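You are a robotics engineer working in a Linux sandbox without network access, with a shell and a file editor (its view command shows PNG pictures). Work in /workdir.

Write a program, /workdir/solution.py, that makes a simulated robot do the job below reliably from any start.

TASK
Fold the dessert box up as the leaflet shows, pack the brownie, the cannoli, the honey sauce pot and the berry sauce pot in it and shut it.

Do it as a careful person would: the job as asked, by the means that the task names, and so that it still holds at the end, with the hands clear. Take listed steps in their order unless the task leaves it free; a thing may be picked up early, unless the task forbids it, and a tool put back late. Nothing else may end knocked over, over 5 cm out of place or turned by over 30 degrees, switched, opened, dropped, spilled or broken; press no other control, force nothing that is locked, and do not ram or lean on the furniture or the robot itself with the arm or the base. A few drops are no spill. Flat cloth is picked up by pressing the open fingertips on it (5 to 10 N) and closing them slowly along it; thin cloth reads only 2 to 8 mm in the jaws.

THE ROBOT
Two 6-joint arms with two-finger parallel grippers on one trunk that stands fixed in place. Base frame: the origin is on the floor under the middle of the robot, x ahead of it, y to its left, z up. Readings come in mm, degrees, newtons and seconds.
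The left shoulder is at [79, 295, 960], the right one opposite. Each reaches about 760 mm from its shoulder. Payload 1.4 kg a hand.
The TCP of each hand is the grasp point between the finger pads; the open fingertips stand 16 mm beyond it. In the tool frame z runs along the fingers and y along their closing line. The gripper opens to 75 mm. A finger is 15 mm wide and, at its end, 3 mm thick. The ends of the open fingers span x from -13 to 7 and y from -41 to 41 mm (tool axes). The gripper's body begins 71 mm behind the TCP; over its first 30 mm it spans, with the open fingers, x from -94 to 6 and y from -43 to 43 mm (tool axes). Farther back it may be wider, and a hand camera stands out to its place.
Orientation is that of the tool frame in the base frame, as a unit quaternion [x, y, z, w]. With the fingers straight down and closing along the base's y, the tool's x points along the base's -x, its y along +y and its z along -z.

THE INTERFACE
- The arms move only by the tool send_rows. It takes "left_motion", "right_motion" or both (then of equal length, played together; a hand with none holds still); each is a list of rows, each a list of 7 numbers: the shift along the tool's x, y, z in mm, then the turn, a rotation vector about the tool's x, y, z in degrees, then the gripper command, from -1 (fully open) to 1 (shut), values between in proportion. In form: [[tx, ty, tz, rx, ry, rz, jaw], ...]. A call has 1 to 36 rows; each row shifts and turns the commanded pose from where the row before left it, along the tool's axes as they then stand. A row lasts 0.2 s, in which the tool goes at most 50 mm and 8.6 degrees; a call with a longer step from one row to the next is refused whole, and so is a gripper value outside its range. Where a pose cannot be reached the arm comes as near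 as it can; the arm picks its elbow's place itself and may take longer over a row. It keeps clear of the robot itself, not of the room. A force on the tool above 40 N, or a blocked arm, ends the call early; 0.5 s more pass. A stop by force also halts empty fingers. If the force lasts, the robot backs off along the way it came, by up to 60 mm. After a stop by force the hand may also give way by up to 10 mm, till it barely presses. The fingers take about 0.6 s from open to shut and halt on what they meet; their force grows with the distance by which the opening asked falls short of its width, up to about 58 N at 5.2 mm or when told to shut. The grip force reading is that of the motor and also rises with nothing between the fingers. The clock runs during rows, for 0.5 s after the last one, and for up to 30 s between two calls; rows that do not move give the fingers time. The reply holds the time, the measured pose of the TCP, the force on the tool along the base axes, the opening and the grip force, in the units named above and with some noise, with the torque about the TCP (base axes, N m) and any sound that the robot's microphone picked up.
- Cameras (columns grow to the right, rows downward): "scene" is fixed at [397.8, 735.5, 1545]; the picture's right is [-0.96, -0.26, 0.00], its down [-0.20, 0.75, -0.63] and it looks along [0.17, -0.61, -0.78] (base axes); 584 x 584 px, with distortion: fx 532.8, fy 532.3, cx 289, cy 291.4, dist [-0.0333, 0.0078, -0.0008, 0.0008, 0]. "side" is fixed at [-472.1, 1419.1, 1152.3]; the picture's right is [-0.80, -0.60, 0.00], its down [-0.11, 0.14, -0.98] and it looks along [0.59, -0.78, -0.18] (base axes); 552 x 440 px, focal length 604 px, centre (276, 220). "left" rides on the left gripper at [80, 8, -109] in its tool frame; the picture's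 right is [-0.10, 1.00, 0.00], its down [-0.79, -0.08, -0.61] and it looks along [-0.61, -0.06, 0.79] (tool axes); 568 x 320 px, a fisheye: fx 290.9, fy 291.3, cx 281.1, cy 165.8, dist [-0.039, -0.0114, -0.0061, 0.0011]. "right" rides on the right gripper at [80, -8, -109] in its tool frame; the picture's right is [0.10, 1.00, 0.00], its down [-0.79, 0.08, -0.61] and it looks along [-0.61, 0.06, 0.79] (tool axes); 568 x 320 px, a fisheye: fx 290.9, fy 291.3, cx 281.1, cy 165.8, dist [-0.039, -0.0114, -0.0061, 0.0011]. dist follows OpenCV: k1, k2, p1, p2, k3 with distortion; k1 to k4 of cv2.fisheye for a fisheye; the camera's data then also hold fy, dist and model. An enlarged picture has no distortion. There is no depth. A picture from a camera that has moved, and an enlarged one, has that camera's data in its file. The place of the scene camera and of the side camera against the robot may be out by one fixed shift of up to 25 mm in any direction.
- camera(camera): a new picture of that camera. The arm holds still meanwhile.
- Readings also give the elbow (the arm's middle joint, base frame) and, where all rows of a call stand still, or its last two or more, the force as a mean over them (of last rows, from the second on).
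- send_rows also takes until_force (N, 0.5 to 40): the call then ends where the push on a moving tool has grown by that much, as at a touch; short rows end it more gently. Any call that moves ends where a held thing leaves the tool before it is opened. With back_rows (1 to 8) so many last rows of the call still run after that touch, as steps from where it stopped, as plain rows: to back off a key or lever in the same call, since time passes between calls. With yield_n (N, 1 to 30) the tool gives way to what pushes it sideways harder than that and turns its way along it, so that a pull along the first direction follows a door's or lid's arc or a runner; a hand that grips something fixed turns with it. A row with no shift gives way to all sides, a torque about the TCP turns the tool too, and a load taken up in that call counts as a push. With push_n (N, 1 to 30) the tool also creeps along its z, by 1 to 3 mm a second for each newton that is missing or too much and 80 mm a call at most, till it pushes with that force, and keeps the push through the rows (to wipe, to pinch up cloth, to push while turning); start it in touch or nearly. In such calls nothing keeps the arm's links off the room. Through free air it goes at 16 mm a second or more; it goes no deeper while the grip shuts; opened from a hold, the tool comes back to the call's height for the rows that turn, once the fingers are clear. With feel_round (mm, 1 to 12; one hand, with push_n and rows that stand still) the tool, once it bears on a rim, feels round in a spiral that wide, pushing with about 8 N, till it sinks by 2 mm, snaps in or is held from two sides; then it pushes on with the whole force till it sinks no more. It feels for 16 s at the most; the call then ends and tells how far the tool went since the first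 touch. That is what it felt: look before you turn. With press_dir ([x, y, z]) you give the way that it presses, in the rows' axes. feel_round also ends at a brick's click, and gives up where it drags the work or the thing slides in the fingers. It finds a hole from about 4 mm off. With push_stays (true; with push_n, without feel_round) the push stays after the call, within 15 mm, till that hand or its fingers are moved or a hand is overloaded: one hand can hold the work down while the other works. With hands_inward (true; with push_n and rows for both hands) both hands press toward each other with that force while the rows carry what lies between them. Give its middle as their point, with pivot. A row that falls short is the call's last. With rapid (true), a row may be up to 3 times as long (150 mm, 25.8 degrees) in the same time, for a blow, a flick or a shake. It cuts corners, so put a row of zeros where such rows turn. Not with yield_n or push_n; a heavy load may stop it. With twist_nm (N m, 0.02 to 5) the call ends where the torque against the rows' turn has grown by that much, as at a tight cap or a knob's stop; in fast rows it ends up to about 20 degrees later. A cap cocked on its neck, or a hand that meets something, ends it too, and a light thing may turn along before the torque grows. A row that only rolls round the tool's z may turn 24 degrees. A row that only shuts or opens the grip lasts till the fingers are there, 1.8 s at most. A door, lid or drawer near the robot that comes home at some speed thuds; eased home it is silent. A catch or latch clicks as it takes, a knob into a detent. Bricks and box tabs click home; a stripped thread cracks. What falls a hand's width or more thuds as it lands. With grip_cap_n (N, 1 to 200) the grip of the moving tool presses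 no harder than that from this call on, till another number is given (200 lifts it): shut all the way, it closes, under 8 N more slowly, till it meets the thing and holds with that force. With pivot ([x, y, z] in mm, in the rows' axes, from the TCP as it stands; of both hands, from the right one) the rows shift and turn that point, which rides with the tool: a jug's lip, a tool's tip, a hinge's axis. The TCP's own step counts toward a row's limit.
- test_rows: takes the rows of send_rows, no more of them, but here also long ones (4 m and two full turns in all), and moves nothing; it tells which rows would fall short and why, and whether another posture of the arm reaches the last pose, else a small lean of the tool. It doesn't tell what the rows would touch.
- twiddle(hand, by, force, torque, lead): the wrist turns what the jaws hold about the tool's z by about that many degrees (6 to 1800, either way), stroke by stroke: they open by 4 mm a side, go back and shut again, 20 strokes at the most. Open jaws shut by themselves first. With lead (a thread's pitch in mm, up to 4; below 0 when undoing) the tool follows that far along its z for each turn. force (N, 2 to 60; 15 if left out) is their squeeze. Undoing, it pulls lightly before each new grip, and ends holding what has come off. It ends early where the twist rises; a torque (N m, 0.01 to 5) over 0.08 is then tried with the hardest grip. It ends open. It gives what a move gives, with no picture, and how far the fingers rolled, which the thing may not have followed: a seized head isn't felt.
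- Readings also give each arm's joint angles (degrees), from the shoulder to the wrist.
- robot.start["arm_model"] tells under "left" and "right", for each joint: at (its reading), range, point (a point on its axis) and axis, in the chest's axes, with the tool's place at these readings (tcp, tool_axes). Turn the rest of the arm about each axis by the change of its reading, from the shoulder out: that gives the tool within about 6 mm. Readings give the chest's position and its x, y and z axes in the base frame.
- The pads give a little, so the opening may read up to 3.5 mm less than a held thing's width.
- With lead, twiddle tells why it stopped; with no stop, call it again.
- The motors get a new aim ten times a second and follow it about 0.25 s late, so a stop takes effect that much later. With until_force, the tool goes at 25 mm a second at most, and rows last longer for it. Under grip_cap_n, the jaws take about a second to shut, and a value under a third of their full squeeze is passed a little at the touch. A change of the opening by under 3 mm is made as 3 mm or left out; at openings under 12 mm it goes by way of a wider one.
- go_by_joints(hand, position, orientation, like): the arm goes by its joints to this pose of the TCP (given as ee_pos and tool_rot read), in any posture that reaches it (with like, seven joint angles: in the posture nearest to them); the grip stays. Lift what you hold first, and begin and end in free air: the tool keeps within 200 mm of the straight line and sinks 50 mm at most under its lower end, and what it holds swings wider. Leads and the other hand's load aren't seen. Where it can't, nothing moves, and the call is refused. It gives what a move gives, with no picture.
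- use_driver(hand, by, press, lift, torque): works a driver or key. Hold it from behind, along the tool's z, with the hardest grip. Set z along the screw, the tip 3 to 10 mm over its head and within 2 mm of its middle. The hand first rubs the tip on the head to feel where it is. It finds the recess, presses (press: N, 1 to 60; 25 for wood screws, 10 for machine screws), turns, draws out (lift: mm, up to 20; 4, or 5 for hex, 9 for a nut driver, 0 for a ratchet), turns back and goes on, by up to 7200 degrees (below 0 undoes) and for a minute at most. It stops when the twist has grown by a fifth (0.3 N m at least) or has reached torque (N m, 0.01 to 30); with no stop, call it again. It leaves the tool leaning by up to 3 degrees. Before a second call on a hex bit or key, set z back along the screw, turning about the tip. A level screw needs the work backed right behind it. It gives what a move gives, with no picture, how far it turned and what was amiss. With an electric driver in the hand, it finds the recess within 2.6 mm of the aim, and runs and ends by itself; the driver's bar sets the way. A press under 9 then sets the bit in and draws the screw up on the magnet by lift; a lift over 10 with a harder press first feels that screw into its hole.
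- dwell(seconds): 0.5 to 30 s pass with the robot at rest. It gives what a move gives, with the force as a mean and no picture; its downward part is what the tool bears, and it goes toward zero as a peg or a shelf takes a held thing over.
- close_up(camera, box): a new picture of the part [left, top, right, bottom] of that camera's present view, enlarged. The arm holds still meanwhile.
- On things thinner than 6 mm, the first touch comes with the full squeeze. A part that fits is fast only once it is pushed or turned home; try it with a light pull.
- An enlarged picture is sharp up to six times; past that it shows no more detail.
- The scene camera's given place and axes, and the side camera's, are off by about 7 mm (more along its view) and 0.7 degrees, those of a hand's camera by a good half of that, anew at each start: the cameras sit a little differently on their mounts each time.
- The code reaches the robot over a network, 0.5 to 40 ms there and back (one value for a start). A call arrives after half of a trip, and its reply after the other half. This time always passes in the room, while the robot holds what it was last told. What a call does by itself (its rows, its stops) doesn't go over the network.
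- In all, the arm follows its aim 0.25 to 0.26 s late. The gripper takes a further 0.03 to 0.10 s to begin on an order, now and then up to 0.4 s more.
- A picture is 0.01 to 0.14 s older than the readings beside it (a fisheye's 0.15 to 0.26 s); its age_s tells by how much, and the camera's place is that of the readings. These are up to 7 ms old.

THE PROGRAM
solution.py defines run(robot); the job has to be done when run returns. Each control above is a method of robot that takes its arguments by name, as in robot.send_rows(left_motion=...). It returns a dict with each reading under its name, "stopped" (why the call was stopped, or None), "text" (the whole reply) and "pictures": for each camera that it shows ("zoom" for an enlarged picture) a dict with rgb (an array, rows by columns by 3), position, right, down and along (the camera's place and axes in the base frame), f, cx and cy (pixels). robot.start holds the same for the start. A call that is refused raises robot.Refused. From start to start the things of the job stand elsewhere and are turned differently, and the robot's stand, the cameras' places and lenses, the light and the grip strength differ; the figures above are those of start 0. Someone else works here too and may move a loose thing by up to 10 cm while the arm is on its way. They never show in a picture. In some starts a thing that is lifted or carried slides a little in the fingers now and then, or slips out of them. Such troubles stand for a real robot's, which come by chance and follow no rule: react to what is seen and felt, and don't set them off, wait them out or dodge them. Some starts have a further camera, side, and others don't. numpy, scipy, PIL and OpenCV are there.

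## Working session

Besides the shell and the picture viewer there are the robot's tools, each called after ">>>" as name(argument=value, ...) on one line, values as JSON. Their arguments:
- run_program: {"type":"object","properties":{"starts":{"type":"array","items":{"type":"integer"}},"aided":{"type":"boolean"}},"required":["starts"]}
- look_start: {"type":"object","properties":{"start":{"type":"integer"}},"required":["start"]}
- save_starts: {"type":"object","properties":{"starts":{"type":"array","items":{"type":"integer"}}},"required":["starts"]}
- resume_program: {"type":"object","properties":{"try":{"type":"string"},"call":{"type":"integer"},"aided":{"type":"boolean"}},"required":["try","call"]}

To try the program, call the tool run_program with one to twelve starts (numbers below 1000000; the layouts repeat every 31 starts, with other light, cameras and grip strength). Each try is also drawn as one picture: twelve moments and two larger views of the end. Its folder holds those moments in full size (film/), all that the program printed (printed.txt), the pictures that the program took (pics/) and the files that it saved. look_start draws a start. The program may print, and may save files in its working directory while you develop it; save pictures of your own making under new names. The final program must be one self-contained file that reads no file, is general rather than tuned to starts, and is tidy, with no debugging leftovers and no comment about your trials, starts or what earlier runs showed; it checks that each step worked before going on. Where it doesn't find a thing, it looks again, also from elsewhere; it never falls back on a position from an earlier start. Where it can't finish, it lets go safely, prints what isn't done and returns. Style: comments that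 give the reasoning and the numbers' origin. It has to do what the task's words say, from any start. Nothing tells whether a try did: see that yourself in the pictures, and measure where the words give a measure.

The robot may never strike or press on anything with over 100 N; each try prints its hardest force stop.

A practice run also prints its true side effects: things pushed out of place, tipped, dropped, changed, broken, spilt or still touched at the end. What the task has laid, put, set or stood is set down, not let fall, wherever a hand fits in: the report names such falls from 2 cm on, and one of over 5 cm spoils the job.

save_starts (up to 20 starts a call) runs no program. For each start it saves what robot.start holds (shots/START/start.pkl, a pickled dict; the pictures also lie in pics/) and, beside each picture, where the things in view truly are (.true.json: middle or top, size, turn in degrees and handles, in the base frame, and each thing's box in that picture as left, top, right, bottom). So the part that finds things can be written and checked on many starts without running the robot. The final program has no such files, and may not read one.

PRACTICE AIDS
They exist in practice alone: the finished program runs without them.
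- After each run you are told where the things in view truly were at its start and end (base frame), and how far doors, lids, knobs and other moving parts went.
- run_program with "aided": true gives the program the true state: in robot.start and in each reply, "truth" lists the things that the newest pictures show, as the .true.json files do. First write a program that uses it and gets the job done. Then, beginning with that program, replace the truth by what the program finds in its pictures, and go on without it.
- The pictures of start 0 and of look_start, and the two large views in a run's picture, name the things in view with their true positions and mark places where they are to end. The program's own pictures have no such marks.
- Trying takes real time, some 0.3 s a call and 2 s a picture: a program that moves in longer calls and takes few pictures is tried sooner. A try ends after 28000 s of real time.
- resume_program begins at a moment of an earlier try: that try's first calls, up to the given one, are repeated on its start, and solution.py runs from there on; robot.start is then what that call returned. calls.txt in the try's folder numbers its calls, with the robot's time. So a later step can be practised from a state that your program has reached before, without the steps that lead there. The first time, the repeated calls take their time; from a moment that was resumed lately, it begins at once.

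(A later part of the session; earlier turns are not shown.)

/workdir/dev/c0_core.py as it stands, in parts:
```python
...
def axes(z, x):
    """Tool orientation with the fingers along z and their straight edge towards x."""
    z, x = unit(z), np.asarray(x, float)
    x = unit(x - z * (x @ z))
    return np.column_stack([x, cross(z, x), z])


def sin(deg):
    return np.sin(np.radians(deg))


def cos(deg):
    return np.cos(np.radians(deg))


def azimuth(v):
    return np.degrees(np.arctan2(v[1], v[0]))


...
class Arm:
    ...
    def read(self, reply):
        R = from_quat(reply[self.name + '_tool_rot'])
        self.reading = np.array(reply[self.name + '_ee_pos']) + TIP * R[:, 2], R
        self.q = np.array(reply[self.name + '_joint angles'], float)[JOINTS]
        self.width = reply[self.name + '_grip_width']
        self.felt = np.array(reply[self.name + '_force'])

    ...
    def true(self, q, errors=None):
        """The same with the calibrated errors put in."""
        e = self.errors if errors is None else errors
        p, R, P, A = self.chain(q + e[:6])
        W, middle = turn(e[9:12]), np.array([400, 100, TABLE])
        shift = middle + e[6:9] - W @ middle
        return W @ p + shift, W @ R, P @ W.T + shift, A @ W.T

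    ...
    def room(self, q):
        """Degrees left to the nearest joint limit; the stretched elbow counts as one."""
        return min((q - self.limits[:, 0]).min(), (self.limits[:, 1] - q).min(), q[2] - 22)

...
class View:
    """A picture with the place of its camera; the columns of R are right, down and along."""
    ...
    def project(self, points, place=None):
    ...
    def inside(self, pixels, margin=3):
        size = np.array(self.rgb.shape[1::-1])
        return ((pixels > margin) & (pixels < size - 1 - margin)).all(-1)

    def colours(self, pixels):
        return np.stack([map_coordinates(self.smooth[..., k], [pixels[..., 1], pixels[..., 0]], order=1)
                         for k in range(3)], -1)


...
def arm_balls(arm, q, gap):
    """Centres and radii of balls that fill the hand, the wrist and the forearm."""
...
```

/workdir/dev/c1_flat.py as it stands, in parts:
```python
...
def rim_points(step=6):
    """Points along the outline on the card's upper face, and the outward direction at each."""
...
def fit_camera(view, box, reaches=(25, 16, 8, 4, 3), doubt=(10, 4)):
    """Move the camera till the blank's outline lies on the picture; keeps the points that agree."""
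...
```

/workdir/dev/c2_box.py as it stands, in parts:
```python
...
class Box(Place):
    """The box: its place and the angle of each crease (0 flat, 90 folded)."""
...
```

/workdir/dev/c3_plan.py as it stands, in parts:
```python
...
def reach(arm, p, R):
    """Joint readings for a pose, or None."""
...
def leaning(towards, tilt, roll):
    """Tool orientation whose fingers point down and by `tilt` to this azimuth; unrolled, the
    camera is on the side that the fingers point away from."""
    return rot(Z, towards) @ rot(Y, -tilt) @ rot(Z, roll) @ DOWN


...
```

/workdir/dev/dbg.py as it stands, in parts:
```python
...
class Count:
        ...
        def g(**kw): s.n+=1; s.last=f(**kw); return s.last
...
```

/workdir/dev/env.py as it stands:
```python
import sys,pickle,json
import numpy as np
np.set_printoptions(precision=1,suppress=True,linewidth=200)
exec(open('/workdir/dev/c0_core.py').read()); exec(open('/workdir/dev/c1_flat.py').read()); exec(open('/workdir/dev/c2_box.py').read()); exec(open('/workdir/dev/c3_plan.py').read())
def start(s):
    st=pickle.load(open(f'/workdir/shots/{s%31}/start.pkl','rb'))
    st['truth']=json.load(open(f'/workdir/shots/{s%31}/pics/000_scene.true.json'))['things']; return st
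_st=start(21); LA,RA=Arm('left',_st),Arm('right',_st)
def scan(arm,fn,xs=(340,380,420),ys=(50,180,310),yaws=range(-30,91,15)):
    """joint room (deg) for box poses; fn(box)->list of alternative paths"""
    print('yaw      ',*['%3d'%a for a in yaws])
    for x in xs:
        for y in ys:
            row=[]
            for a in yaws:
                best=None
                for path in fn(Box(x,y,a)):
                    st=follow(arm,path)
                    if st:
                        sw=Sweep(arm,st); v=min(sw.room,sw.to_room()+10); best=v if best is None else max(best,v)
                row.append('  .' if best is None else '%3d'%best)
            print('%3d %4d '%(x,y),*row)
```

View /workdir/start0/pics/000_scene.png

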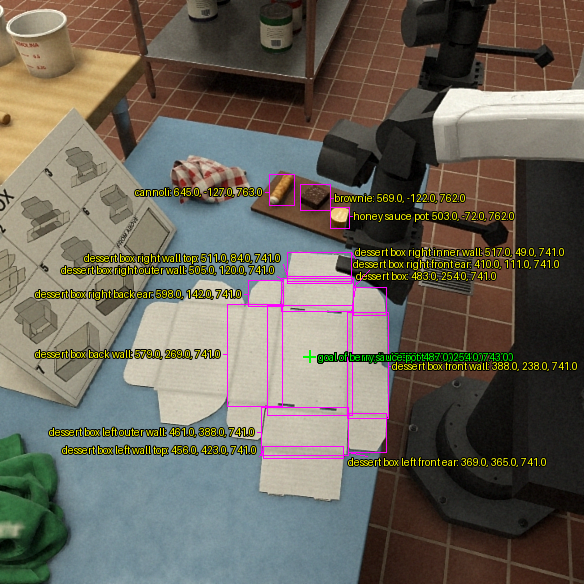

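```bash
cd /workdir; ls runs/059_start21 runs/059_start21/film; cat dev/pack1.py | head -80; python3 - <<'E'
import json
t=json.load(open('/workdir/shots/21/pics/000_scene.true.json'))
for k,v in t.items():
    if k!='things': print(k,v)
for x in t['things']:
    if 'now' not in x: print(x)
E
```

```text
runs/059_start21:
calls.txt
film
film.png
log.pkl
m.png
pics
printed.txt
solution.py

runs/059_start21/film:
00_265s.png
01_282s.png
02_298s.png
03_314s.png
04_332s.png
05_352s.png
06_352s.png
07_374s.png
08_394s.png
09_417s.png
10_442s.png
11_443s.png
exec(open('/workdir/dev/env.py').read())
from scipy.optimize import differential_evolution
import sys
def mk(lid,wings):
    A={'front':90,'back':90,'lid':lid,'flap':66}
    for n in SIDES: A.update({n+' front ear':90,n+' back ear':90,n+' outer':90,n+' top':90,n+' inner':90,n+' wing':102 if n in wings else 0})
    return Box(0,0,0,{**Box(0,0,0).angles,**A})
names=[n for n in PANELS if n!='floor' and 'ear' not in n and 'top' not in n]
def field(b):
    g=np.mgrid[-260:140:4,-260:260:4,0:280:4].astype(float); P=g.reshape(3,-1).T+[0,0,TABLE]
    return b.distance(P,names).reshape(g.shape[1:])
half={'c':(30,0,13.5),'b':(22,20,3),'p':(0,0,22)}
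def dist(pts,k,x,y,a):
    d=(pts[:,:2]-[x,y])@rot(Z,a)[:2,:2]; h=half[k]; e=np.hypot(np.maximum(np.abs(d[:,0])-h[0],0),np.maximum(np.abs(d[:,1])-h[1],0))-h[2]
    return np.where(pts[:,2]>25,np.hypot(np.maximum(e,0),pts[:,2]-25),e)
def ring(k,x,y,a):
    h=half[k]; t=np.radians(np.arange(0,360,22.5)+11); p=np.c_[np.sign(np.cos(t))*h[0]+h[2]*np.cos(t),np.sign(np.sin(t))*h[1]+h[2]*np.sin(t)]; p=np.vstack([p,[[0,h[1]+h[2]],[0,-h[1]-h[2]],[h[0]+h[2],0],[-h[0]-h[2],0]]])
    return np.c_[p@rot(Z,a)[:2,:2].T+[x,y],np.zeros(len(p))]
B={k:hand_balls(2*(h[1]+h[2])+8,-1) for k,h in half.items()}
for k in B: B[k]=np.vstack([B[k],[[-44,0,-190,33],[-44,0,-220,33]]])
def score(v,order,F):
    out=[]; done=[]
    for k,(x,y,a,t) in zip(order,v.reshape(4,4)):
        R=leaning(a,t,0); c=B[k][:,:3]@R.T+[x,y,11]; r=B[k][:,3]
        out.append((map_coordinates(F,((c-[-260,-260,0])/4).T,order=1,mode='nearest')-r).min()+3)
        o=ring(k,x,y,a); out.append(min(o[:,0].min()+57,62-o[:,0].max(),81-np.abs(o[:,1]).max()))
        for d in done: out+=[(dist(c,*d)-r).min(),dist(o,*d).min()]
        done.append((k,x,y,a))
    return -min(out)-0.01*np.mean(np.minimum(out,20))
for lid,wings in ((0,['left']),(0,[]),(-30,['left','right'])):
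  F=field(mk(lid,wings))
  for az0 in (10,40,70):
    res=[]
    for order in ('cppb','pcpb'):
        r=differential_evolution(score,[(-40,45),(-65,65),(az0-30,az0+30),(22,40)]*4,args=(order,F),popsize=5,maxiter=130,seed=1,polish=False,mutation=(0.4,0.8),recombination=0.8)
        res.append((round(-r.fun,1),order,r.x.reshape(4,4).round().astype(int).tolist()))
    print(lid,wings,az0,max(res),flush=True)
time_s 0.0
{'name': 'dessert box', 'centre': [386.0, 152.0, 741.0], 'size': [206.0, 128.0, 3.0], 'yaw': -87.0, 'tilt': 0, 'foot_top_z': [740.0, 743.0], 'box': [236, 308, 338, 404]}
{'name': 'brownie', 'centre': [471.0, -182.0, 762.0], 'size': [50.0, 46.0, 20.0], 'yaw': -103.0, 'tilt': 0, 'foot_top_z': [752.0, 772.0], 'box': [330, 203, 345, 221]}
{'name': 'dessert box inside', 'top': [390.0, 152.0, 743.0], 'size': [162.0, 101.0], 'yaw': -87.0}
{'name': 'cannoli', 'centre': [546.0, -178.0, 763.0], 'size': [86.0, 27.0, 22.0], 'yaw': -91.0, 'tilt': 0, 'foot_top_z': [752.0, 774.0]}
{'name': 'honey sauce pot', 'centre': [399.0, -141.0, 762.0], 'size': [44.0, 44.0, 21.0], 'yaw': -95.0, 'tilt': 0, 'foot_top_z': [752.0, 773.0]}
{'name': 'berry sauce pot', 'centre': [329.0, -190.0, 762.0], 'size': [44.0, 44.0, 21.0], 'yaw': -95.0, 'tilt': 0, 'foot_top_z': [752.0, 773.0], 'box': [378, 229, 397, 248]}
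```

```bash
cd /workdir; ls pics; ls runs | head -20; ls runs/001*/ runs/002*/ runs/002*/pics | head -60
```

```text
grid0.png
grid1.png
m.png
rect.png
top.png
003_start15
004_start15
005_start6
006_start19
007_start19
007_start25
008_start25
009_start25
009_start56
009_start87
010_start25
011_start19
011_start21
011_start25
012_start14
012_start17
013_start14
014_start14
015_start19
015_start21ls: cannot access 'runs/001*/': No such file or directory
ls: cannot access 'runs/002*/': No such file or directory
ls: cannot access 'runs/002*/pics': No such file or directory
```

View /workdir/runs/059_start21/film/11_443s.png

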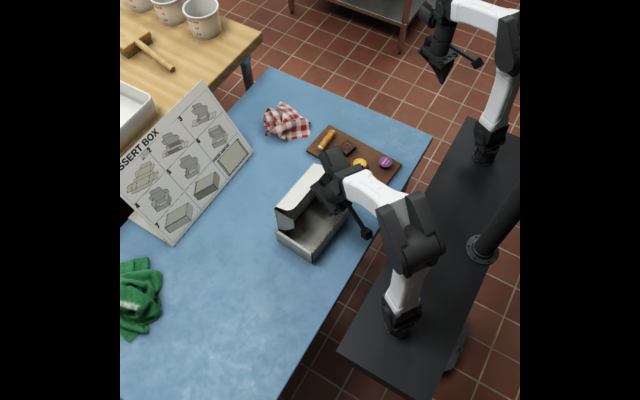

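```bash
cd /workdir; ls runs/003*/ runs/003*/pics runs/004*/ runs/004*/pics runs/005*/ runs/005*/pics| head -80
```

```text
runs/003_start15/:
calls.txt
film
film.png
leaf.png
leaf0.png
leaf1.png
leaf2.png
leaf3.png
pics
printed.txt
solution.py

runs/003_start15/pics:
000_left.json
000_left.png
000_right.json
000_right.png
000_scene.json
000_scene.png
000_side.json
000_side.png
001_zoom.json
001_zoom.png
002_zoom.json
002_zoom.png
003_zoom.json
003_zoom.png
004_zoom.json
004_zoom.png
005_zoom.json
005_zoom.png

runs/004_start15/:
calls.txt
film
film.png
leaf.png
pics
printed.txt
solution.py

runs/004_start15/pics:
000_left.json
000_left.png
000_right.json
000_right.png
000_scene.json
000_scene.png
000_side.json
000_side.png
001_zoom.json
001_zoom.png
002_zoom.json
002_zoom.png
003_zoom.json
003_zoom.png
004_zoom.json
004_zoom.png
005_zoom.json
005_zoom.png
006_zoom.json
006_zoom.png
007_zoom.json
007_zoom.png
008_zoom.json
008_zoom.png
009_zoom.json
009_zoom.png

runs/005_start6/:
calls.txt
film
film.png
grip.png
log.pkl
pics
printed.txt
solution.py
```

View /workdir/runs/003_start15/leaf.png

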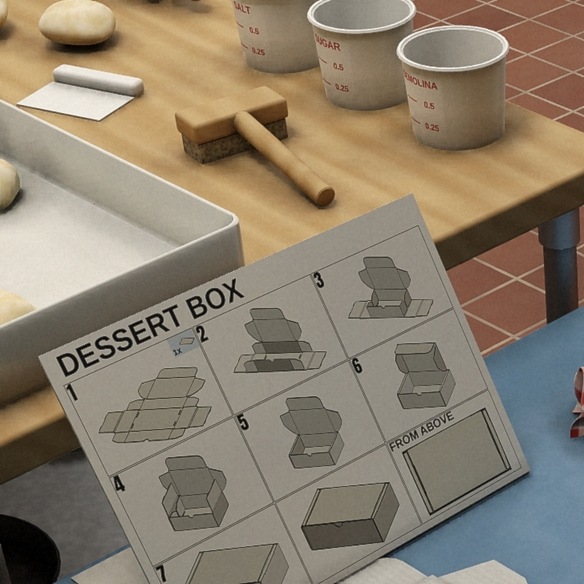

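```bash
cd /workdir; cat > dev/lay.py <<'E'
import json,glob
def things(s):
    T={}
    for f in glob.glob(f'/workdir/shots/{s%31}/pics/*.true.json'):
        for t in json.load(open(f))['things']: T[t['name']]=t
    return T
ITEMS=('brownie','cannoli','honey sauce pot','berry sauce pot')
E
python3 - <<'E'
exec(open('/workdir/dev/env.py').read()); exec(open('/workdir/dev/lay.py').read())
for s in range(31):
    T=things(s); b=T['dessert box']; o='%2d box %3d %3d %3d |'%(s,*b['centre'][:2],b['yaw']+90)
    for k in ITEMS:
        if k not in T: o+='   ?'; continue
        t=T[k]; d=np.array(t['centre'][:2])-[60,-300]; 
        o+=' %s %3d,%4d r%3d'%(k[:2],*t['centre'][:2],np.linalg.norm(d))
        if k in ITEMS[:2]: o+=' a%3d'%((t['yaw']-azimuth(d)+90)%180-90)
    print(o)
E
```

```text
 0 box 483 254   9 | br 569,-122 r539 a 50 ca 645,-127 r610 a 65 ho 503, -72 r498 be 428,-113 r412
 1 box 357 297  13 | br 434,-118 r415 a 52 ca 510,-113 r487 a 67 ho 361, -78 r374 be 293,-129 r289
 2 box 376 270  36 | br 468,-131 r441 a 68 ca 541,-110 r517 a 81 ho 389,-107 r381 be 333,-171 r301
 3 box 330 202  30 | br 364,-189 r323 a 26 ca 297,-154 r278 a 27 ho 405,-261 r347 be 490,-253 r432
 4 box 353 314   8 | br 476, -63 r478 a 49 ca 551, -56 r548 a 64 ho 402, -24 r439 be 335, -76 r354
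 5 box 407 167   1 | br 471,-222 r418 a 74 ca 545,-207 r493 a 86 ho 394,-191 r351 be 332,-249 r276
 6 box 380 289 -20 | br 468,-105 r452 a 64 ca 541, -85 r526 a 77 ho 389, -82 r394 be 333,-145 r313
 7 box 420 234 -11 | br 541,-264 r482 a-13 ca 549,-339 r490 a  7 ho 577,-190 r528 be 524,-123 r496
 8 box 343 141  29 | br 426,-225 r373 a 64 ca 501,-223 r447 a 78 ho 355,-182 r317 be 284,-230 r234
 9 box 338 219  26 | br 399,-148 r371 a  2 ca 348, -93 r354 a  3 ho 414,-229 r361 be 497,-250 r439
10 box 329 201  28 | br 420,-233 r366 a 64 ca 495,-232 r440 a 78 ho 349,-189 r309 be 278,-236 r227
11 box 443 226   8 | br 457,-248 r400 a-52 ca 420,-314 r360 a-30 ho 531,-210 r479 be 527,-125 r498
12 box 453 117  33 | br 492,-315 r432 a -2 ca 507,-389 r455 a 19 ho 521,-238 r465 be 462,-177 r420
13 box 395 214  -2 | br 525,-168 r483 a 70 ca 599,-153 r558 a 82 ho 447,-139 r419 be 387,-198 r342
14 box 472 198   3 | br 507,-161 r468 a 48 ca 432,-151 r400 a 56 ho 570,-215 r517 be 647,-180 r599
15 box 374 199   1 | br 401,-317 r341 a 21 ca 443,-379 r391 a 42 ho 398,-234 r344 be 320,-201 r278
16 box 450 202 -12 | br 493,-176 r450 a 11 ca 442,-120 r422 a 13 ho 507,-257 r449 be 590,-279 r530
17 box 479 187  11 | br 575,-166 r532 a 67 ca 650,-156 r607 a 80 ho 500,-130 r471 be 435,-185 r392
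18 box 426 179  37 | br 412,-257 r354 a 47 ca 341,-231 r289 a 52 ho 462,-323 r402 be 545,-305 r485
19 box 414  41  -7 | br 485,-306 r425 a-38 ca 516,-237 r460 a-34 ho 416,-352 r359 be 429,-436 r393
20 box 439 201 -10 | br 525,-116 r500 a-76 ca 573, -57 r567 a-68 ho 447,-142 r418 be 437,-227 r384
21 box 386 152   3 | br 471,-182 r427 a 60 ca 546,-178 r501 a 74 ho 399,-141 r374 be 329,-190 r290
22 box 456 334   6 | br 573, -41 r574 a 59 ca 647, -25 r648 a 72 ho 495, -11 r522 be 435, -71 r439
23 box 383 190 -14 | br 496,-208 r445 a-18 ca 485,-133 r456 a-16 ho 463,-284 r403 be 519,-348 r461
24 box 316 212 -22 | br 421,-176 r381 a 62 ca 496,-167 r455 a 76 ho 347,-140 r328 be 281,-194 r245
25 box 365 120  -7 | br 402,-265 r343 a 79 ca 328,-278 r268 a-87 ho 479,-297 r419 be 541,-239 r484
26 box 432 316 -28 | br 526, -97 r508 a 46 ca 602,-103 r576 a 62 ho 460, -47 r473 be 385, -87 r388
27 box 420 181  22 | br 467,-232 r412 a 59 ca 542,-239 r485 a 73 ho 401,-181 r361 be 326,-220 r277
28 box 427 243 -27 | br 516, -93 r500 a 58 ca 591, -82 r574 a 72 ho 441, -60 r450 be 376,-116 r365
29 box 421 152 -19 | br 524,-163 r483 a 70 ca 597,-146 r558 a 82 ho 446,-135 r419 be 386,-196 r342
30 box 384 224  -8 | br 481,-116 r459 a 55 ca 556,-109 r531 a 69 ho 408, -77 r413 be 340,-129 r328
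```

```bash
cd /workdir; python3 - <<'E'
exec(open('/workdir/dev/env.py').read()); exec(open('/workdir/dev/lay.py').read())
for r in (480,520,560,600,650,680):
    out=[]
    for roll in (0,90,-90):
        for t in range(0,60,2):
            q=reach(RA,np.array([60+r*cos(25),-300+r*sin(25),760]),leaning(25,t,roll))
            if q is not None and RA.room(q)>5: out.append((t,q.round().tolist())); break
        else: out.append(None)
    print(r,out)
ims=[]
for s in range(31):
    st=start(s)
    for t in json.load(open(f'/workdir/shots/{s}/pics/000_right.true.json'))['things']:
        if t['name'] in ITEMS and 'box' in t:
            l,tp,r,b=t['box']
            if r-l>35 and l>5 and tp>5 and r<560 and b<315:
                c=((l+r)//2,(tp+b)//2); ims.append((t['name'],cv2.resize(cv2.getRectSubPix(st['pictures']['right']['rgb'],(110,110),c),(200,200),interpolation=cv2.INTER_CUBIC)))
print(len(ims))
rows=[]
for k in ITEMS:
    a=[i for n,i in ims if n==k][:5]; a+=[np.zeros((200,200,3),np.uint8)]*(5-len(a)); rows.append(np.hstack(a))
cv2.imwrite('pics/m.png',np.vstack(rows)[:,:,::-1])
E
```

```text
480 [(0, [25.0, 73.0, 35.0, 72.0, 90.0, -0.0]), (0, [30.0, 58.0, 65.0, 57.0, 90.0, -85.0]), (0, [20.0, 58.0, 65.0, 57.0, 90.0, 85.0])]
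520 [(8, [25.0, 76.0, 29.0, 67.0, 90.0, -0.0]), (0, [30.0, 72.0, 38.0, 70.0, 90.0, -85.0]), (0, [20.0, 72.0, 38.0, 71.0, 90.0, 85.0])]
560 [(18, [25.0, 72.0, 37.0, 53.0, 90.0, -0.0]), (8, [30.0, 75.0, 33.0, 65.0, 91.0, -85.0]), (8, [20.0, 75.0, 33.0, 65.0, 89.0, 85.0])]
600 [(26, [25.0, 76.0, 32.0, 47.0, 90.0, -0.0]), (18, [30.0, 73.0, 38.0, 51.0, 91.0, -86.0]), (18, [20.0, 73.0, 38.0, 51.0, 89.0, 86.0])]
650 [(38, [25.0, 77.0, 34.0, 31.0, 90.0, -0.0]), (28, [29.0, 80.0, 28.0, 44.0, 92.0, -86.0]), (28, [21.0, 80.0, 28.0, 44.0, 88.0, 86.0])]
680 [(46, [25.0, 78.0, 36.0, 20.0, 90.0, -0.0]), (36, [29.0, 81.0, 30.0, 33.0, 93.0, -86.0]), (36, [21.0, 81.0, 30.0, 33.0, 87.0, 86.0])]
52
```

View /workdir/pics/m.png

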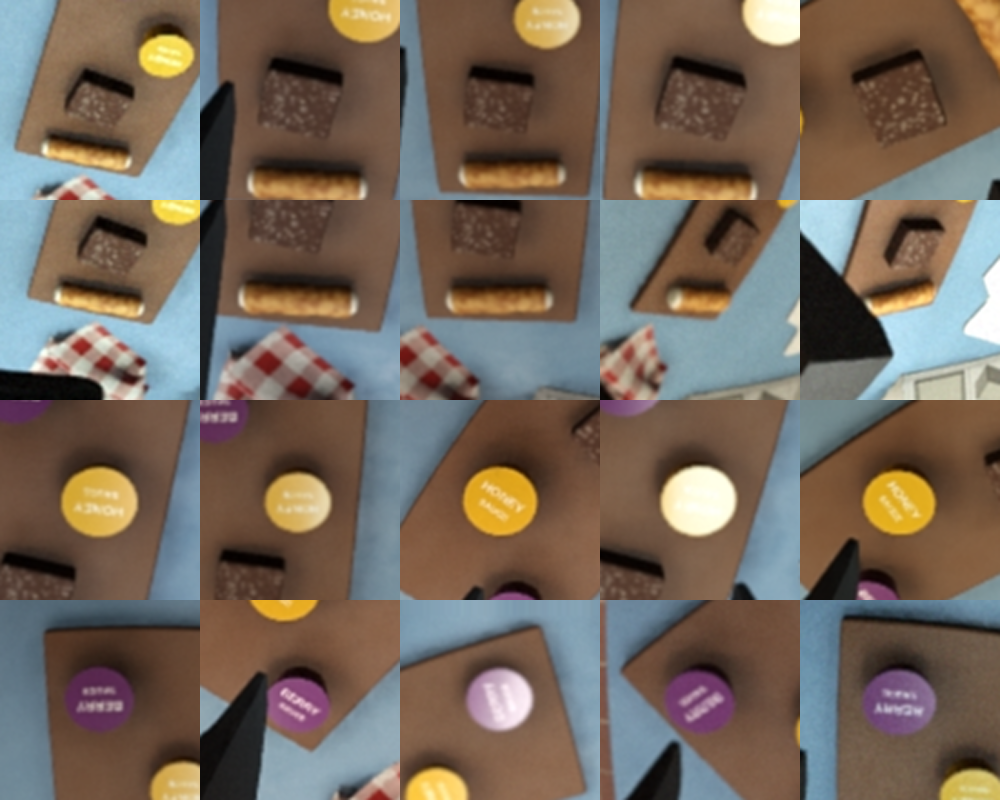

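```bash
cd /workdir; for r in 040 046 057 058 059 064 066; do echo == $r; grep -A1 -E '^(pick|hold )' runs/${r}_start21/printed.txt | grep -v '^--' | cut -c1-70 | paste -sd' ' | cut -c1-900; grep '^##' runs/${r}_start21/printed.txt | cut -c1-170; done
python3 - <<'E'
exec(open('/workdir/dev/env.py').read()); exec(open('/workdir/dev/lay.py').read())
import time
q=RA.q; t=time.time()
for i in range(200): RA.true(q)
print('true',(time.time()-t)/200*1e3,'ms'); t=time.time()
for i in range(50): reach(RA,np.array([400,0,760.]),leaning(20,30,10))
print('reach',(time.time()-t)/50*1e3,'ms'); t=time.time()
for i in range(50): arm_balls(RA,q,30)
print('balls',(time.time()-t)/50*1e3,'ms')
print({things(s)['dessert box']['centre'][2] for s in range(31)})
print(RA.points,RA.axes.round(3),RA.at,RA.p0,RA.R0.round(3),sep='\n')
tiles=[]
for s in range(31):
    st=start(s); g=np.mgrid[900:100:-4,700:-560:-4].astype(float); P=np.stack([g[0],g[1],g[0]*0+740],-1)
    v=View(st['pictures']['scene']); u=v.project(P).astype(np.float32); im=cv2.remap(v.rgb,u[...,0],u[...,1],1)
    cv2.putText(im,str(s),(2,14),0,0.5,(255,255,0),2); tiles.append(im)
tiles+=[tiles[0]*0]*1
cv2.imwrite('pics/m.png',np.vstack([np.hstack(tiles[i:i+4]) for i in range(0,32,4)])[:,:,::-1])
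E
```

```text
== 040
pick 20.0 0 [20. 20. 99. 99.] (1, 0) pick 20.0 0 [39. 73. 99. 99.] (1, 0, 40) pick 17.0 10 [21. 76. 99. 99.] (1, -20, 0) hold 21 [  20.  -190.     2.8] [ 60.  22. -77.] [-75.  48. -45.] work  92 hold r [  25. -192.    2.] F [-2. -2. 18.] w 0.0 tuck=68
## turn50: call 25 t 51.4 box(390,161,742,y51,t0) F=43
## stroke: call 39 t 84.0 box(391,163,742,y51,t0) rbe=1 rw=1 tuck=68
## backwall: call 50 t 105.3 box(390,163,742,y51,t0) B=44 rbe=1 rw=1 tuck=62
## over: call 65 t 129.2 box(388,160,741,y52,t0) B=98 lbe=-39 lid=2 rbe=-39 rw=1
== 046
pick 18.5 1 [32. 59. 99. 99.] (1, 15, -40) pick 2.626265046495588 12 [46. 10. 99.  3.] (-1, 10) pick 19.0 20 [110.  38.  99.  41.] (-65, -80, 25, -30, -30) pick 20 1 [29. 43. 99. 24.] (-80, -20, 50, 90, 60) pick 19.0 6 [77. 29. 33. 65.] (1, -35, 35) pick 19.0 16 [110.  44.  45.  25.] (-65, -80, 25, -30, 0) pick 20 1 [30. 42. 64. 27.] (-80, -20, 50, 90, 60) pick 2.8273696070598824 12 [47. 15. 80.  3.] (-1, 10) pick 10.282138263832508 8 [38. 11. 72. 24.] (-1, 20) pick 12.809187434724251 8 [ 79. 134.  17.  99.] (-1, -45, -30) pick 17.0 15 [91. 26. 55. 21.] (-1, 45, 10)
## rbring: call 72 t 144.9 box(430,175,741,y-15,t0) B=90 F=46 rw=1 tuck=64
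## rtake: call 79 t 160.6 box(430,168,742,y-17,t0) B=89 F=82 lbe=-39
## rears: call 95 t 193.1 box(430,169,742,y-17,t0) B=82 F=82 rbe=81 rfe=82 rw=1
## runder: call 100 t 201.2 box(435,169,742,y-16,t0) B=90 F=91 rI=7 rO=13 rT=8 rbe=81 rfe=82
## rsweep: call 107 t 212.9 box(434,169,742,y-17,t0) B=86 F=90 rI=9 rT=51 rfe=88 rw=1
## rshift: call 110 t 220.5 box(418,129,741,y5,t0) B=85 F=92 lbe=-32 rfe=88
## rnudge: call 115 t 232.0 box(418,129,741,y5,t0) B=92 F=92 lid=1 rfe=88 rw=-1 tuck=58
## rroll: call 131 t 251.9 box(418,128,741,y4,t0) F=91 lid=1 rI=37 rO=86 rT=78 rbe=89 rfe=89 rw=-1
== 057
pick 14.112445886762544 3 [92. 15. 28. 17.] (35, 30, -10) pick 18.125 2 [ 26.  47. 123.  22.] (70, -15)
## rroll: call 120 t 240.5 box(426,135,741,y6,t0) B=88 F=91 rI=85 rO=90 rT=95 rbe=90 rfe=90 rw=1
## rwing: call 136 t 266.5 box(426,135,741,y6,t0) B=88 F=91 rI=85 rO=90 rT=95 rbe=90 rfe=90 rw=102
== 058
pick 12.396594091755063 3 [102.  36.  44.  13.] (35, -15) pick 19.0 20 [22. 44. 59. 38.] (-65, -80, 25, -30, -30) pick 20 0 [ 29.  28. 100.  22.] (-80, -20, 50, 90, 30) pick 5.857988472049472 6 [66. 16. 90.  6.] (1, -10) pick 5.857938234661974 6 [68. 20. 90.  6.] (1, -10) pick 14.467166818845556 2 [50. 15. 57. 14.] (35, 30, 0) pick 16.12800344477651 2 [ 18.  47. 106.  22.] (70, -15)
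## rgrip: call 145 t 285.1 box(409,92,743,y11,t1) B=88 F=91 lid=-1 rI=86 rO=90 rT=95 rbe=90 rfe=90 rw=88
## lears: call 157 t 315.0 box(406,89,742,y12,t0) lbe=93 rI=86 rO=90 rT=95 rbe=90 rfe=90
## lunder: call 161 t 323.0 box(410,87,742,y12,t0) F=89 lI=6 lO=12 lT=6 rI=86 rO=90 rT=94 rbe=90 rfe=90 rw=88
## lsweep: call 168 t 334.6 box(410,87,742,y12,t0) F=89 lI=2 lT=55 lw=-1 rI=86 rO=90 rT=94 rbe=90 rfe=90 rw=88
## lroll: call 196 t 377.3 box(413,85,741,y11,t0) lI=53 lO=50 lT=57 lfe=92 lw=-1 rI=86 rO=90 rT=94 rbe=90 rfe=90
## lwing: call 209 t 401.4 box(413,83,741,y12,t0) F=89 lI=53 lT=57 lbe=93 lw=-4 rI=86 rO=90 rT=94 rbe=90 rfe=90
== 059
pick 12.796025835801117 2 [50. 15. 55. 13.] (35, 30, 0) pick 14.1924312135599 2 [16. 47. 96. 22.] (70, -15) pick 20.0 0 [69. 35. 99. 99.] (-15, -20) pick 5.870141973461495 22 [29. 82. 65.  8.] (75, 40, -45)
## lroll: call 177 t 352.0 box(420,74,741,y8,t0) F=89 lI=87 lO=90 lT=93 lfe=90 rI=86 rO=90 rT=94 rbe=90 rfe=90
## lwing: call 188 t 375.3 box(416,73,741,y10,t0) F=89 lT=93 lbe=90 lw=102 rI=86 rO=90 rT=94 rbe=90 rfe=90 rw=88
## letgo: call 192 t 384.2 box(454,68,741,y5,t0) F=89 lid=-1 rI=87 rO=90 rT=92 rbe=90 rfe=90 rw=89 tuck=66
## close: call 220 t 442.9 box(414,122,741,y-5,t0) F=90 lT=93 lfe=90 lw=102 rI=87 rT=92 rfe=90 rw=89 tuck=66
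== 064
pick 19.5 2 [78. 77. 99. 99.] -45 pick 3.6266330334064207 8 [ 7. 95. 99. 99.] (-1, -30)
## lower: call 201 t 405.7 box(460,67,741,y5,t0) B=91 F=89 lI=87 lO=90 lT=93 lid=38 lw=102 rT=92 rw=89 tuck=68
## close: call 216 t 440.9 box(462,66,741,y3,t0) F=91 lI=87 lO=90 lT=93 lid=56 lw=102 rT=92 rfe=90 rw=89 tuck=54
== 066
pick 20.0 1 [64. 91. 99. 99.] -30 pick 19.5 0 [56. 84. 99. 99.] (1, -15) pick 13.519244578807294 26 [58. 25. 24. 15.] (105, 60, -45)
## letgo: call 192 t 384.8 box(441,101,741,y-21,t0) B=89 F=89 lT=93 lfe=90 lid=-1 rI=87 rO=90 rT=92 rfe=90 rw=89 tuck=66
## lower: call 201 t 407.2 box(441,102,741,y-21,t0) B=91 F=89 lI=87 lO=90 lT=93 lfe=90 lid=14 lw=102 rT=92 rw=89 tuck=68
## close: call 225 t 453.2 box(424,114,741,y-30,t0) B=91 F=89 lT=93 lfe=90 lid=92 lw=102 rI=87 rT=92 rfe=90 rw=89 tuck=88
true 0.10391473770141602 ms
reach 0.7674407958984375 ms
balls 0.14145851135253906 ms
{741.0}
[[  59.8 -299.9  918.9]
 [  75.1 -312.7  959.8]
 [ 155.9 -380.5 1201.8]
 [ 349.  -542.6 1193.6]
 [ 380.5 -569.  1120.4]
 [ 350.8 -544.1 1084.3]]
[[ 0.   0.   1. ]
 [ 0.6  0.8  0. ]
 [ 0.6  0.8  0. ]
 [ 0.6  0.8  0. ]
 [-0.8  0.6 -0. ]
 [ 0.  -0.  -1. ]]
[-40.   23.5  82.1  73.1  90.  -39.1]
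[ 309.3 -545.4  936.6]
[[-1.  0.  0.]
 [ 0.  1. -0.]
 [-0. -0. -1.]]
```

View /workdir/pics/m.png

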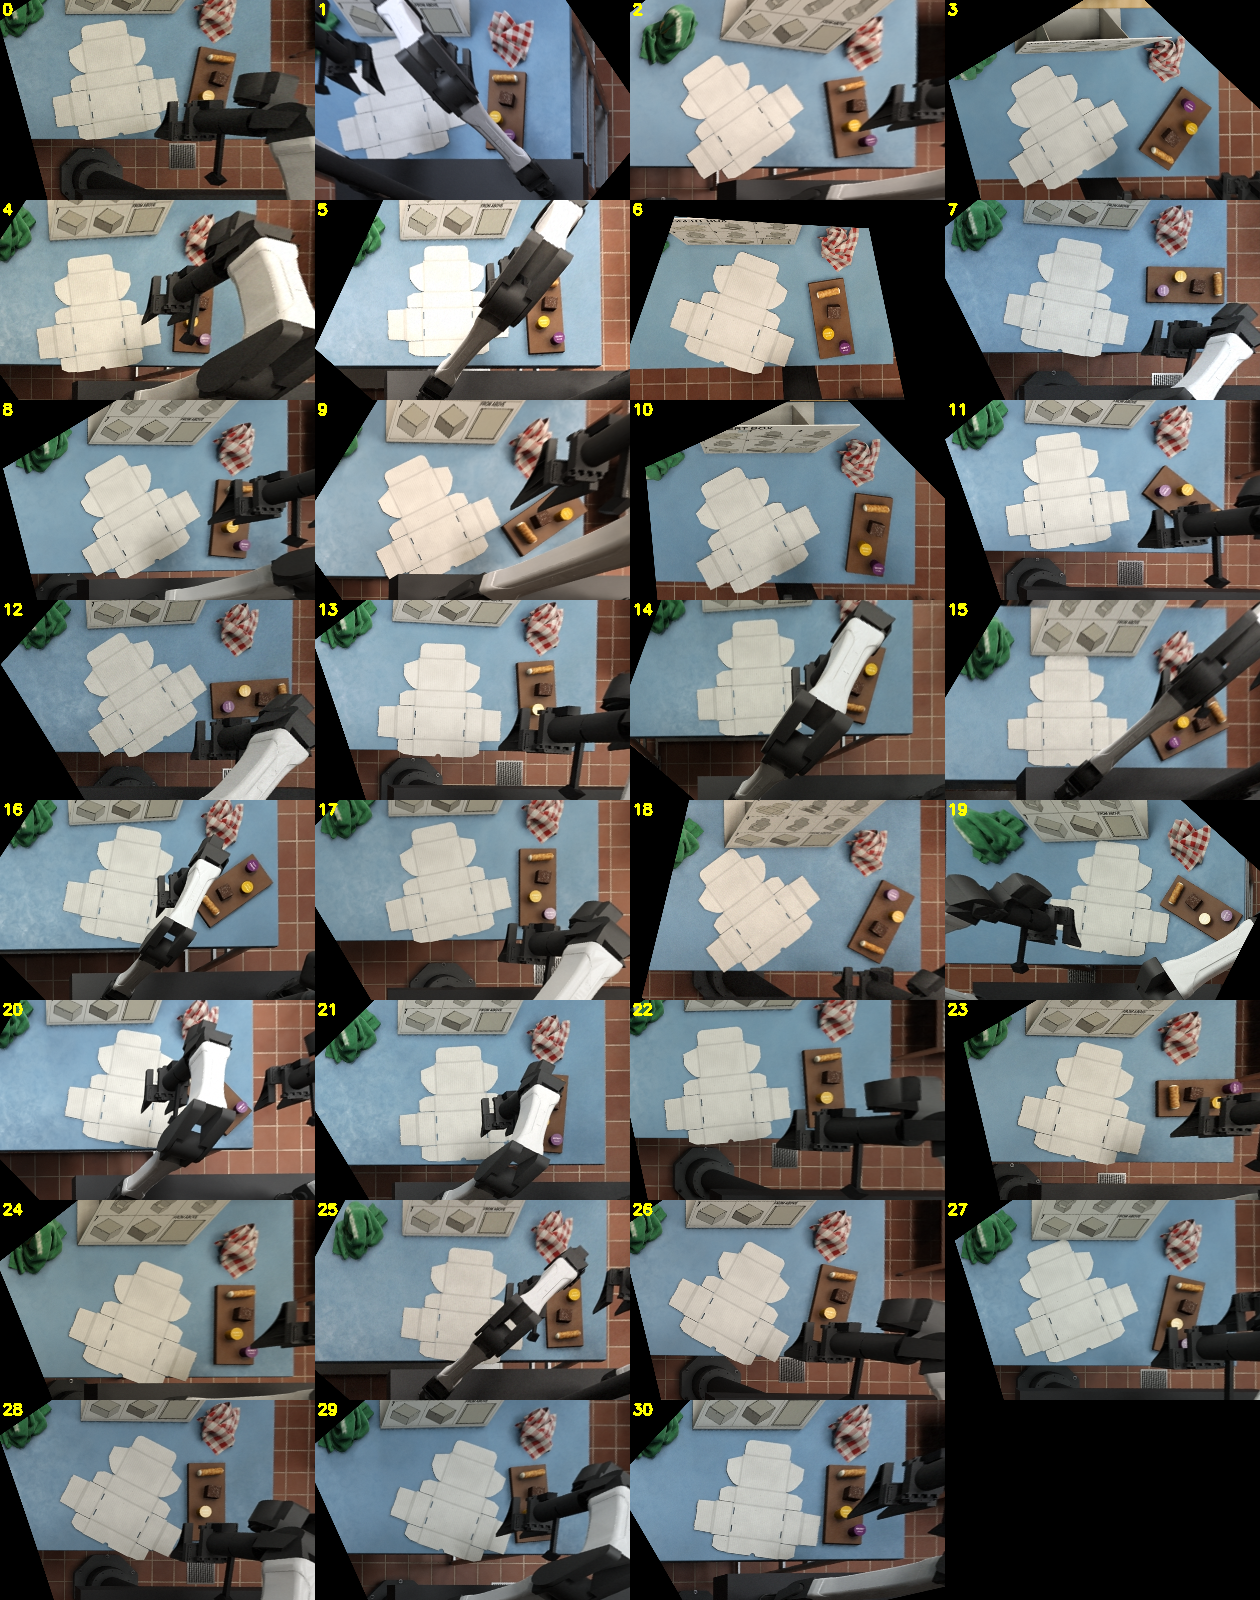

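```bash
cd /workdir; python3 - <<'E'
exec(open('/workdir/dev/env.py').read()); exec(open('/workdir/dev/lay.py').read())
pts,nrm=rim_points(10)
for s in range(0,31):
    st=start(s); t=things(s)['dessert box']; b=Box(*t['centre'][:2],t['yaw']+90); o='%2d'%s
    for cam in ('scene','side','left'):
        v=View(st['pictures'][cam])
        if cam=='scene': ok=fit_camera(v,b); o+=' %d'%ok
        res=[]
        for d in (-22,28):
            u=v.project(b(pts+d*nrm)); c=v.colours(u[v.inside(u)]); c=c[c.max(1)>70]
            if len(c)<10: res.append('-'); continue
            tint=np.log((c[:,2]+5)/(c[:,0]+5)); res.append('%5.2f %3d'%(np.median(tint),np.median(c[:,1])))
        o+=' | '+' '.join(res)
    print(o, np.round(st['pictures']['scene']['position']).astype(int))
E
```

```text
 0 1 | -0.13 192  0.26 140 | -0.18 189 -0.17 162 | -0.19 195  0.21 144 [ 398  736 1545]
 1 1 |  0.07 197  0.49 136 | -0.05 181 -0.01 155 | -0.03 170  0.40 125 [-380 -783 1995]
 2 1 | -0.14 221  0.25 162 | -0.07 190  0.24 151 | -0.11 186  0.29 141 [ -47 1464 1783]
 3 1 | -0.07 192  0.36 132 |  0.02 189  0.02 172 |  0.01 178  0.39 157 [1142  554 1732]
 4 1 | -0.16 218  0.20 165 | -0.18 228  0.12 181 | -0.12 211  0.27 156 [  57  670 1583]
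 5 1 | -0.03 253  0.20 195 | -0.17 223  0.13 169 | -0.14 226  0.17 171 [-258  610 1753]
 6 1 | -0.15 211  0.24 152 | -0.09 216  0.15 174 | -0.03 204  0.16 167 [ 992  121 1632]
 7 1 |  0.01 208  0.43 150 |  0.01 183  0.40 139 |  0.01 238  0.35 185 [ 201  766 1934]
 8 1 | -0.09 212  0.30 154 | -0.08 167  0.33 139 | -0.08 213  0.32 160 [ 149  998 1660]
 9 1 | -0.15 223  0.20 163 | -0.15 195 -0.06 163 | -0.10 172  0.29 130 [ -11  711 1396]
10 1 | -0.09 195  0.35 134 | -0.06 208  0.29 164 | -0.01 211  0.39 152 [ 939  332 1549]
11 1 | -0.06 229  0.33 167 | -0.03 230  0.30 174 | -0.03 239  0.17 196 [ 315  718 1521]
12 1 | -0.07 188  0.34 134 | -0.01 192  0.38 137 | -0.09 237  0.25 180 [ 244  451 1650]
13 1 | -0.08 223  0.27 169 | -0.00 229  0.06 192 | -0.03 243  0.27 195 [ 305  691 1557]
14 1 | -0.08 193  0.29 146 | -0.11 177  0.29 122 | -0.11 190  0.26 143 [  47  386 1635]
15 1 | -0.08 208  0.30 162 | -0.01 201  0.41 149 | -0.05 212  0.35 155 [-512 1006 1860]
16 1 | -0.06 214  0.32 158 | -0.13 203  0.23 152 | -0.10 224  0.27 168 [-202  693 2281]
17 1 | -0.10 199  0.27 147 | -0.13 224  0.11 175 |  0.00 244  0.28 194 [ 278  481 1682]
18 1 | -0.14 212  0.27 150 | -0.05 188  0.03 147 | -0.03 233  0.31 181 [ 612  798 1865]
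19 1 | -0.06 199  0.36 137 | -0.02 196  0.38 141 | -0.06 208  0.32 152 [ 130 -593 1667]
20 1 | -0.05 231  0.35 170 | -0.03 181  0.36 136 | -0.07 196  0.35 141 [ -57  672 1883]
21 1 | -0.06 209  0.35 158 |  0.00 171 -0.07 180 | -0.05 235  0.24 179 [  76  636 1969]
22 1 | -0.07 197  0.34 145 | -0.10 205  0.09 162 | -0.06 244  0.27 184 [ 397  855 1485]
23 1 | -0.11 199  0.27 143 | -0.11 188 -0.12 169 | -0.09 231  0.26 176 [ 251 1029 1622]
24 1 | -0.16 191  0.23 139 | -0.01 217  0.02 176 | -0.17 201  0.17 152 [ 127 1016 1644]
25 1 | -0.10 198  0.28 146 | -0.08 233  0.23 183 | -0.04 197  0.30 170 [-320  752 2167]
26 1 | -0.10 196  0.31 144 | -0.02 243  0.02 224 | -0.06 198  0.35 152 [ 364  797 1508]
27 1 | -0.03 198  0.38 144 | -0.03 193  0.28 158 | -0.08 215  0.26 168 [ 310  636 1575]
28 1 | -0.07 178  0.35 126 | -0.07 206  0.14 163 | -0.12 180  0.25 139 [ 335  660 1624]
29 1 | -0.02 183  0.41 129 | -0.02 175  0.34 139 |  0.03 179  0.45 126 [ 127  887 1774]
30 1 | -0.02 195  0.41 139 | -0.06 204  0.07 185 | -0.11 173  0.26 136 [  -1 1032 1607]
```

```bash
cd /workdir; grep -h -E ' (pinch|shut|6s) [lr] ' runs/0{40,46,57,58,59}_start21/printed.txt | cut -c1-110; grep -h -E ' (close|roll|press) l ' runs/040_start21/printed.txt runs/01[6-9]_start21/printed.txt | cut -c1-100 | head -30; grep -h -B1 -A12 'half' runs/059_start21/printed.txt | cut -c1-170 | head -30
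```

```text
94 pinch l [254.  44.  21.] F [ 6. -3.  0.] w 2.0 box(391,162,742,y51,t0) tuck=89
138 pinch r [-60. -41.  38.] F [-3. -0.  2.] w 2.6 box(400,178,742,y52,t1) B=92 F=66
156 pinch l [-66.  34.  35.] F [-4. -1.  4.] w 2.2 box(443,169,745,y-15,t2) B=89 F=67
228 pinch r [ 53. -33. 202.] F [-4. -6. -0.] w 2.2 B=85 F=92 rfe=88 rw=1 tuck=63
257 shut r [ 64. -78. 115.] F [-9. -5.  4.] w 3.7 F=91 lid=1 rT=95 rw=172 tuck=64
264 6s r [ 66. -78. 115.] F [-9. -5.  4.] w 3.7 F=91 lid=1 rT=95 rw=172 tuck=64
274 pinch r [ -18. -102.   26.] F [-5. -3.  3.] w 8.6 box(426,135,741,y6,t0) B=88 F=91 rT=94 rw=88
392 shut l [ 65.  74. 122.] F [-7.  5.  9.] w 2.2 box(413,84,741,y12,t0) F=89 lw=4
398 6s l [ 66.  74. 122.] F [-7.  5.  9.] w 2.2 box(413,83,741,y12,t0) F=89 lw=4
367 shut l [ 58.  69. 119.] F [-8.  3.  6.] w 5.3 box(416,73,741,y10,t0) F=89 lT=93 lid=-2 lw=172
374 6s l [ 60.  69. 119.] F [-8.  3.  6.] w 5.3 F=89 lT=93 lid=-2 lw=172
58 press l [251.  38.   4.] F [-4.  2. 21.] w 74.4 
60 close l [259.  38.   4.] F [ 5. -5. 17.] w 62.2 box(390,162,742,y51,t0) 
63 roll l [256.  40.   6.] F [ 1. -1. 20.] w 54.7 box(389,160,742,y51,t0) tuck=49
67 close l [264.  38.   3.] F [-2.  1. 22.] w 54.5 box(390,161,742,y51,t0) tuck=15
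70 roll l [257.  39.   7.] F [-0.  1. 21.] w 52.4 tuck=66
74 close l [263.  37.   3.] F [-4.  3. 21.] w 55.9 box(391,162,742,y51,t0) tuck=30
78 roll l [258.  36.   7.] F [-0. -1. 18.] w 15.4 box(392,163,742,y51,t0) tuck=118
10 press l [-64.  58.  -4.] F [-0. -1. 23.] w 75.0 box(386,152,742,y3,t0) 
12 close l [-74.  56.  -2.] F [ 3. -1. 13.] w 59.5 box(385,152,742,y3,t0) 
14 roll l [-66.  58.  -2.] F [-6.  1. 21.] w 59.2 box(385,152,741,y3,t0) F=38
17 close l [-74.  55.  -2.] F [-2.  1. 11.] w 60.1 box(381,152,742,y3,t0) F=12
20 roll l [-69.  58.  -2.] F [-6.  1. 22.] w 59.9 box(381,152,742,y3,t0) F=53
24 close l [-77.  55.  -3.] F [-3.  1. 25.] w 59.8 box(379,152,742,y4,t0) F=16
26 roll l [-71.  58.  -2.] F [-7.  2. 22.] w 58.7 box(379,152,742,y4,t0) F=58
30 close l [-80.  55.  -1.] F [-2.  3. 16.] w 58.3 box(376,152,742,y5,t0) F=20
32 roll l [-74.  59.  -2.] F [-7.  1. 20.] w 57.4 box(376,152,742,y5,t0) F=62
41 close l [-93.  53.  -2.] F [ 4.  0. 11.] w 3.5 box(364,153,741,y7,t0) F=82
  !! 344.0 stopped in row 15 (left hand): the held thing left the tool; the commanded pose is now the measured one
      half B0.0 O90.4 T98.0 I61.6 tab y73.0 z3.4 tilt -3 along 41 tip [29. 86. 13.] palm [-32.  82.  75.] w 30.7 F [-6.  4. 10.] 0
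      shut B0.0 O90.0 T69.8 I110.3 tab y96.5 z2.8 tilt 2 along 42 tip [34. 89. 16.] palm [-29.  92.  77.] w 8.4 F [ 3. -6. -4.] 0
wall at 90.47450683342979
  !! 349.7 heard: click, click
      press B0.0 O90.4 T91.9 I88.5 tab y96.5 z0.1 tilt -1 along 45 tip [34. 87. 11.] palm [-32.  85.  68.] w 10.3 F [-12.   3.  31.] 2
      off B0.0 O89.6 T92.8 I86.6 tab y95.3 z0.1 tilt 2 along 49 tip [-19.  82.  93.] palm [-89.  85. 146.] w 34.3 F [ 3. -2. -1.] 2
## lroll: call 177 t 352.0 box(420,74,741,y8,t0) F=89 lI=87 lO=90 lT=93 lfe=90 rI=86 rO=90 rT=94 rbe=90 rfe=90
pick 14.1924312135599 2 [16. 47. 96. 22.]
(70, -15)
360 behind l [110. 133. 120.] F [ 5.  2. -0.] w 50.3 box(419,74,741,y9,t0) B=89 F=89 lw=-1
362   push [ 45. 134. 120.] w50 e [ 1. -0. -1.] f [-2. -1. -0.] box(417,74,741,y10,t0) F=89 lT=93 lw=28
363   push [ 17. 123. 115.] w50 e [-7. -3. -1.] f [-3. -2. -0.] box(416,74,741,y10,t0) F=89 lT=93 lw=59
364   push [ 25.  88. 126.] w54 e [ 5. -4.  4.] f [ 1. -4.  0.] F=89 lT=93 lid=-1 lw=102
```

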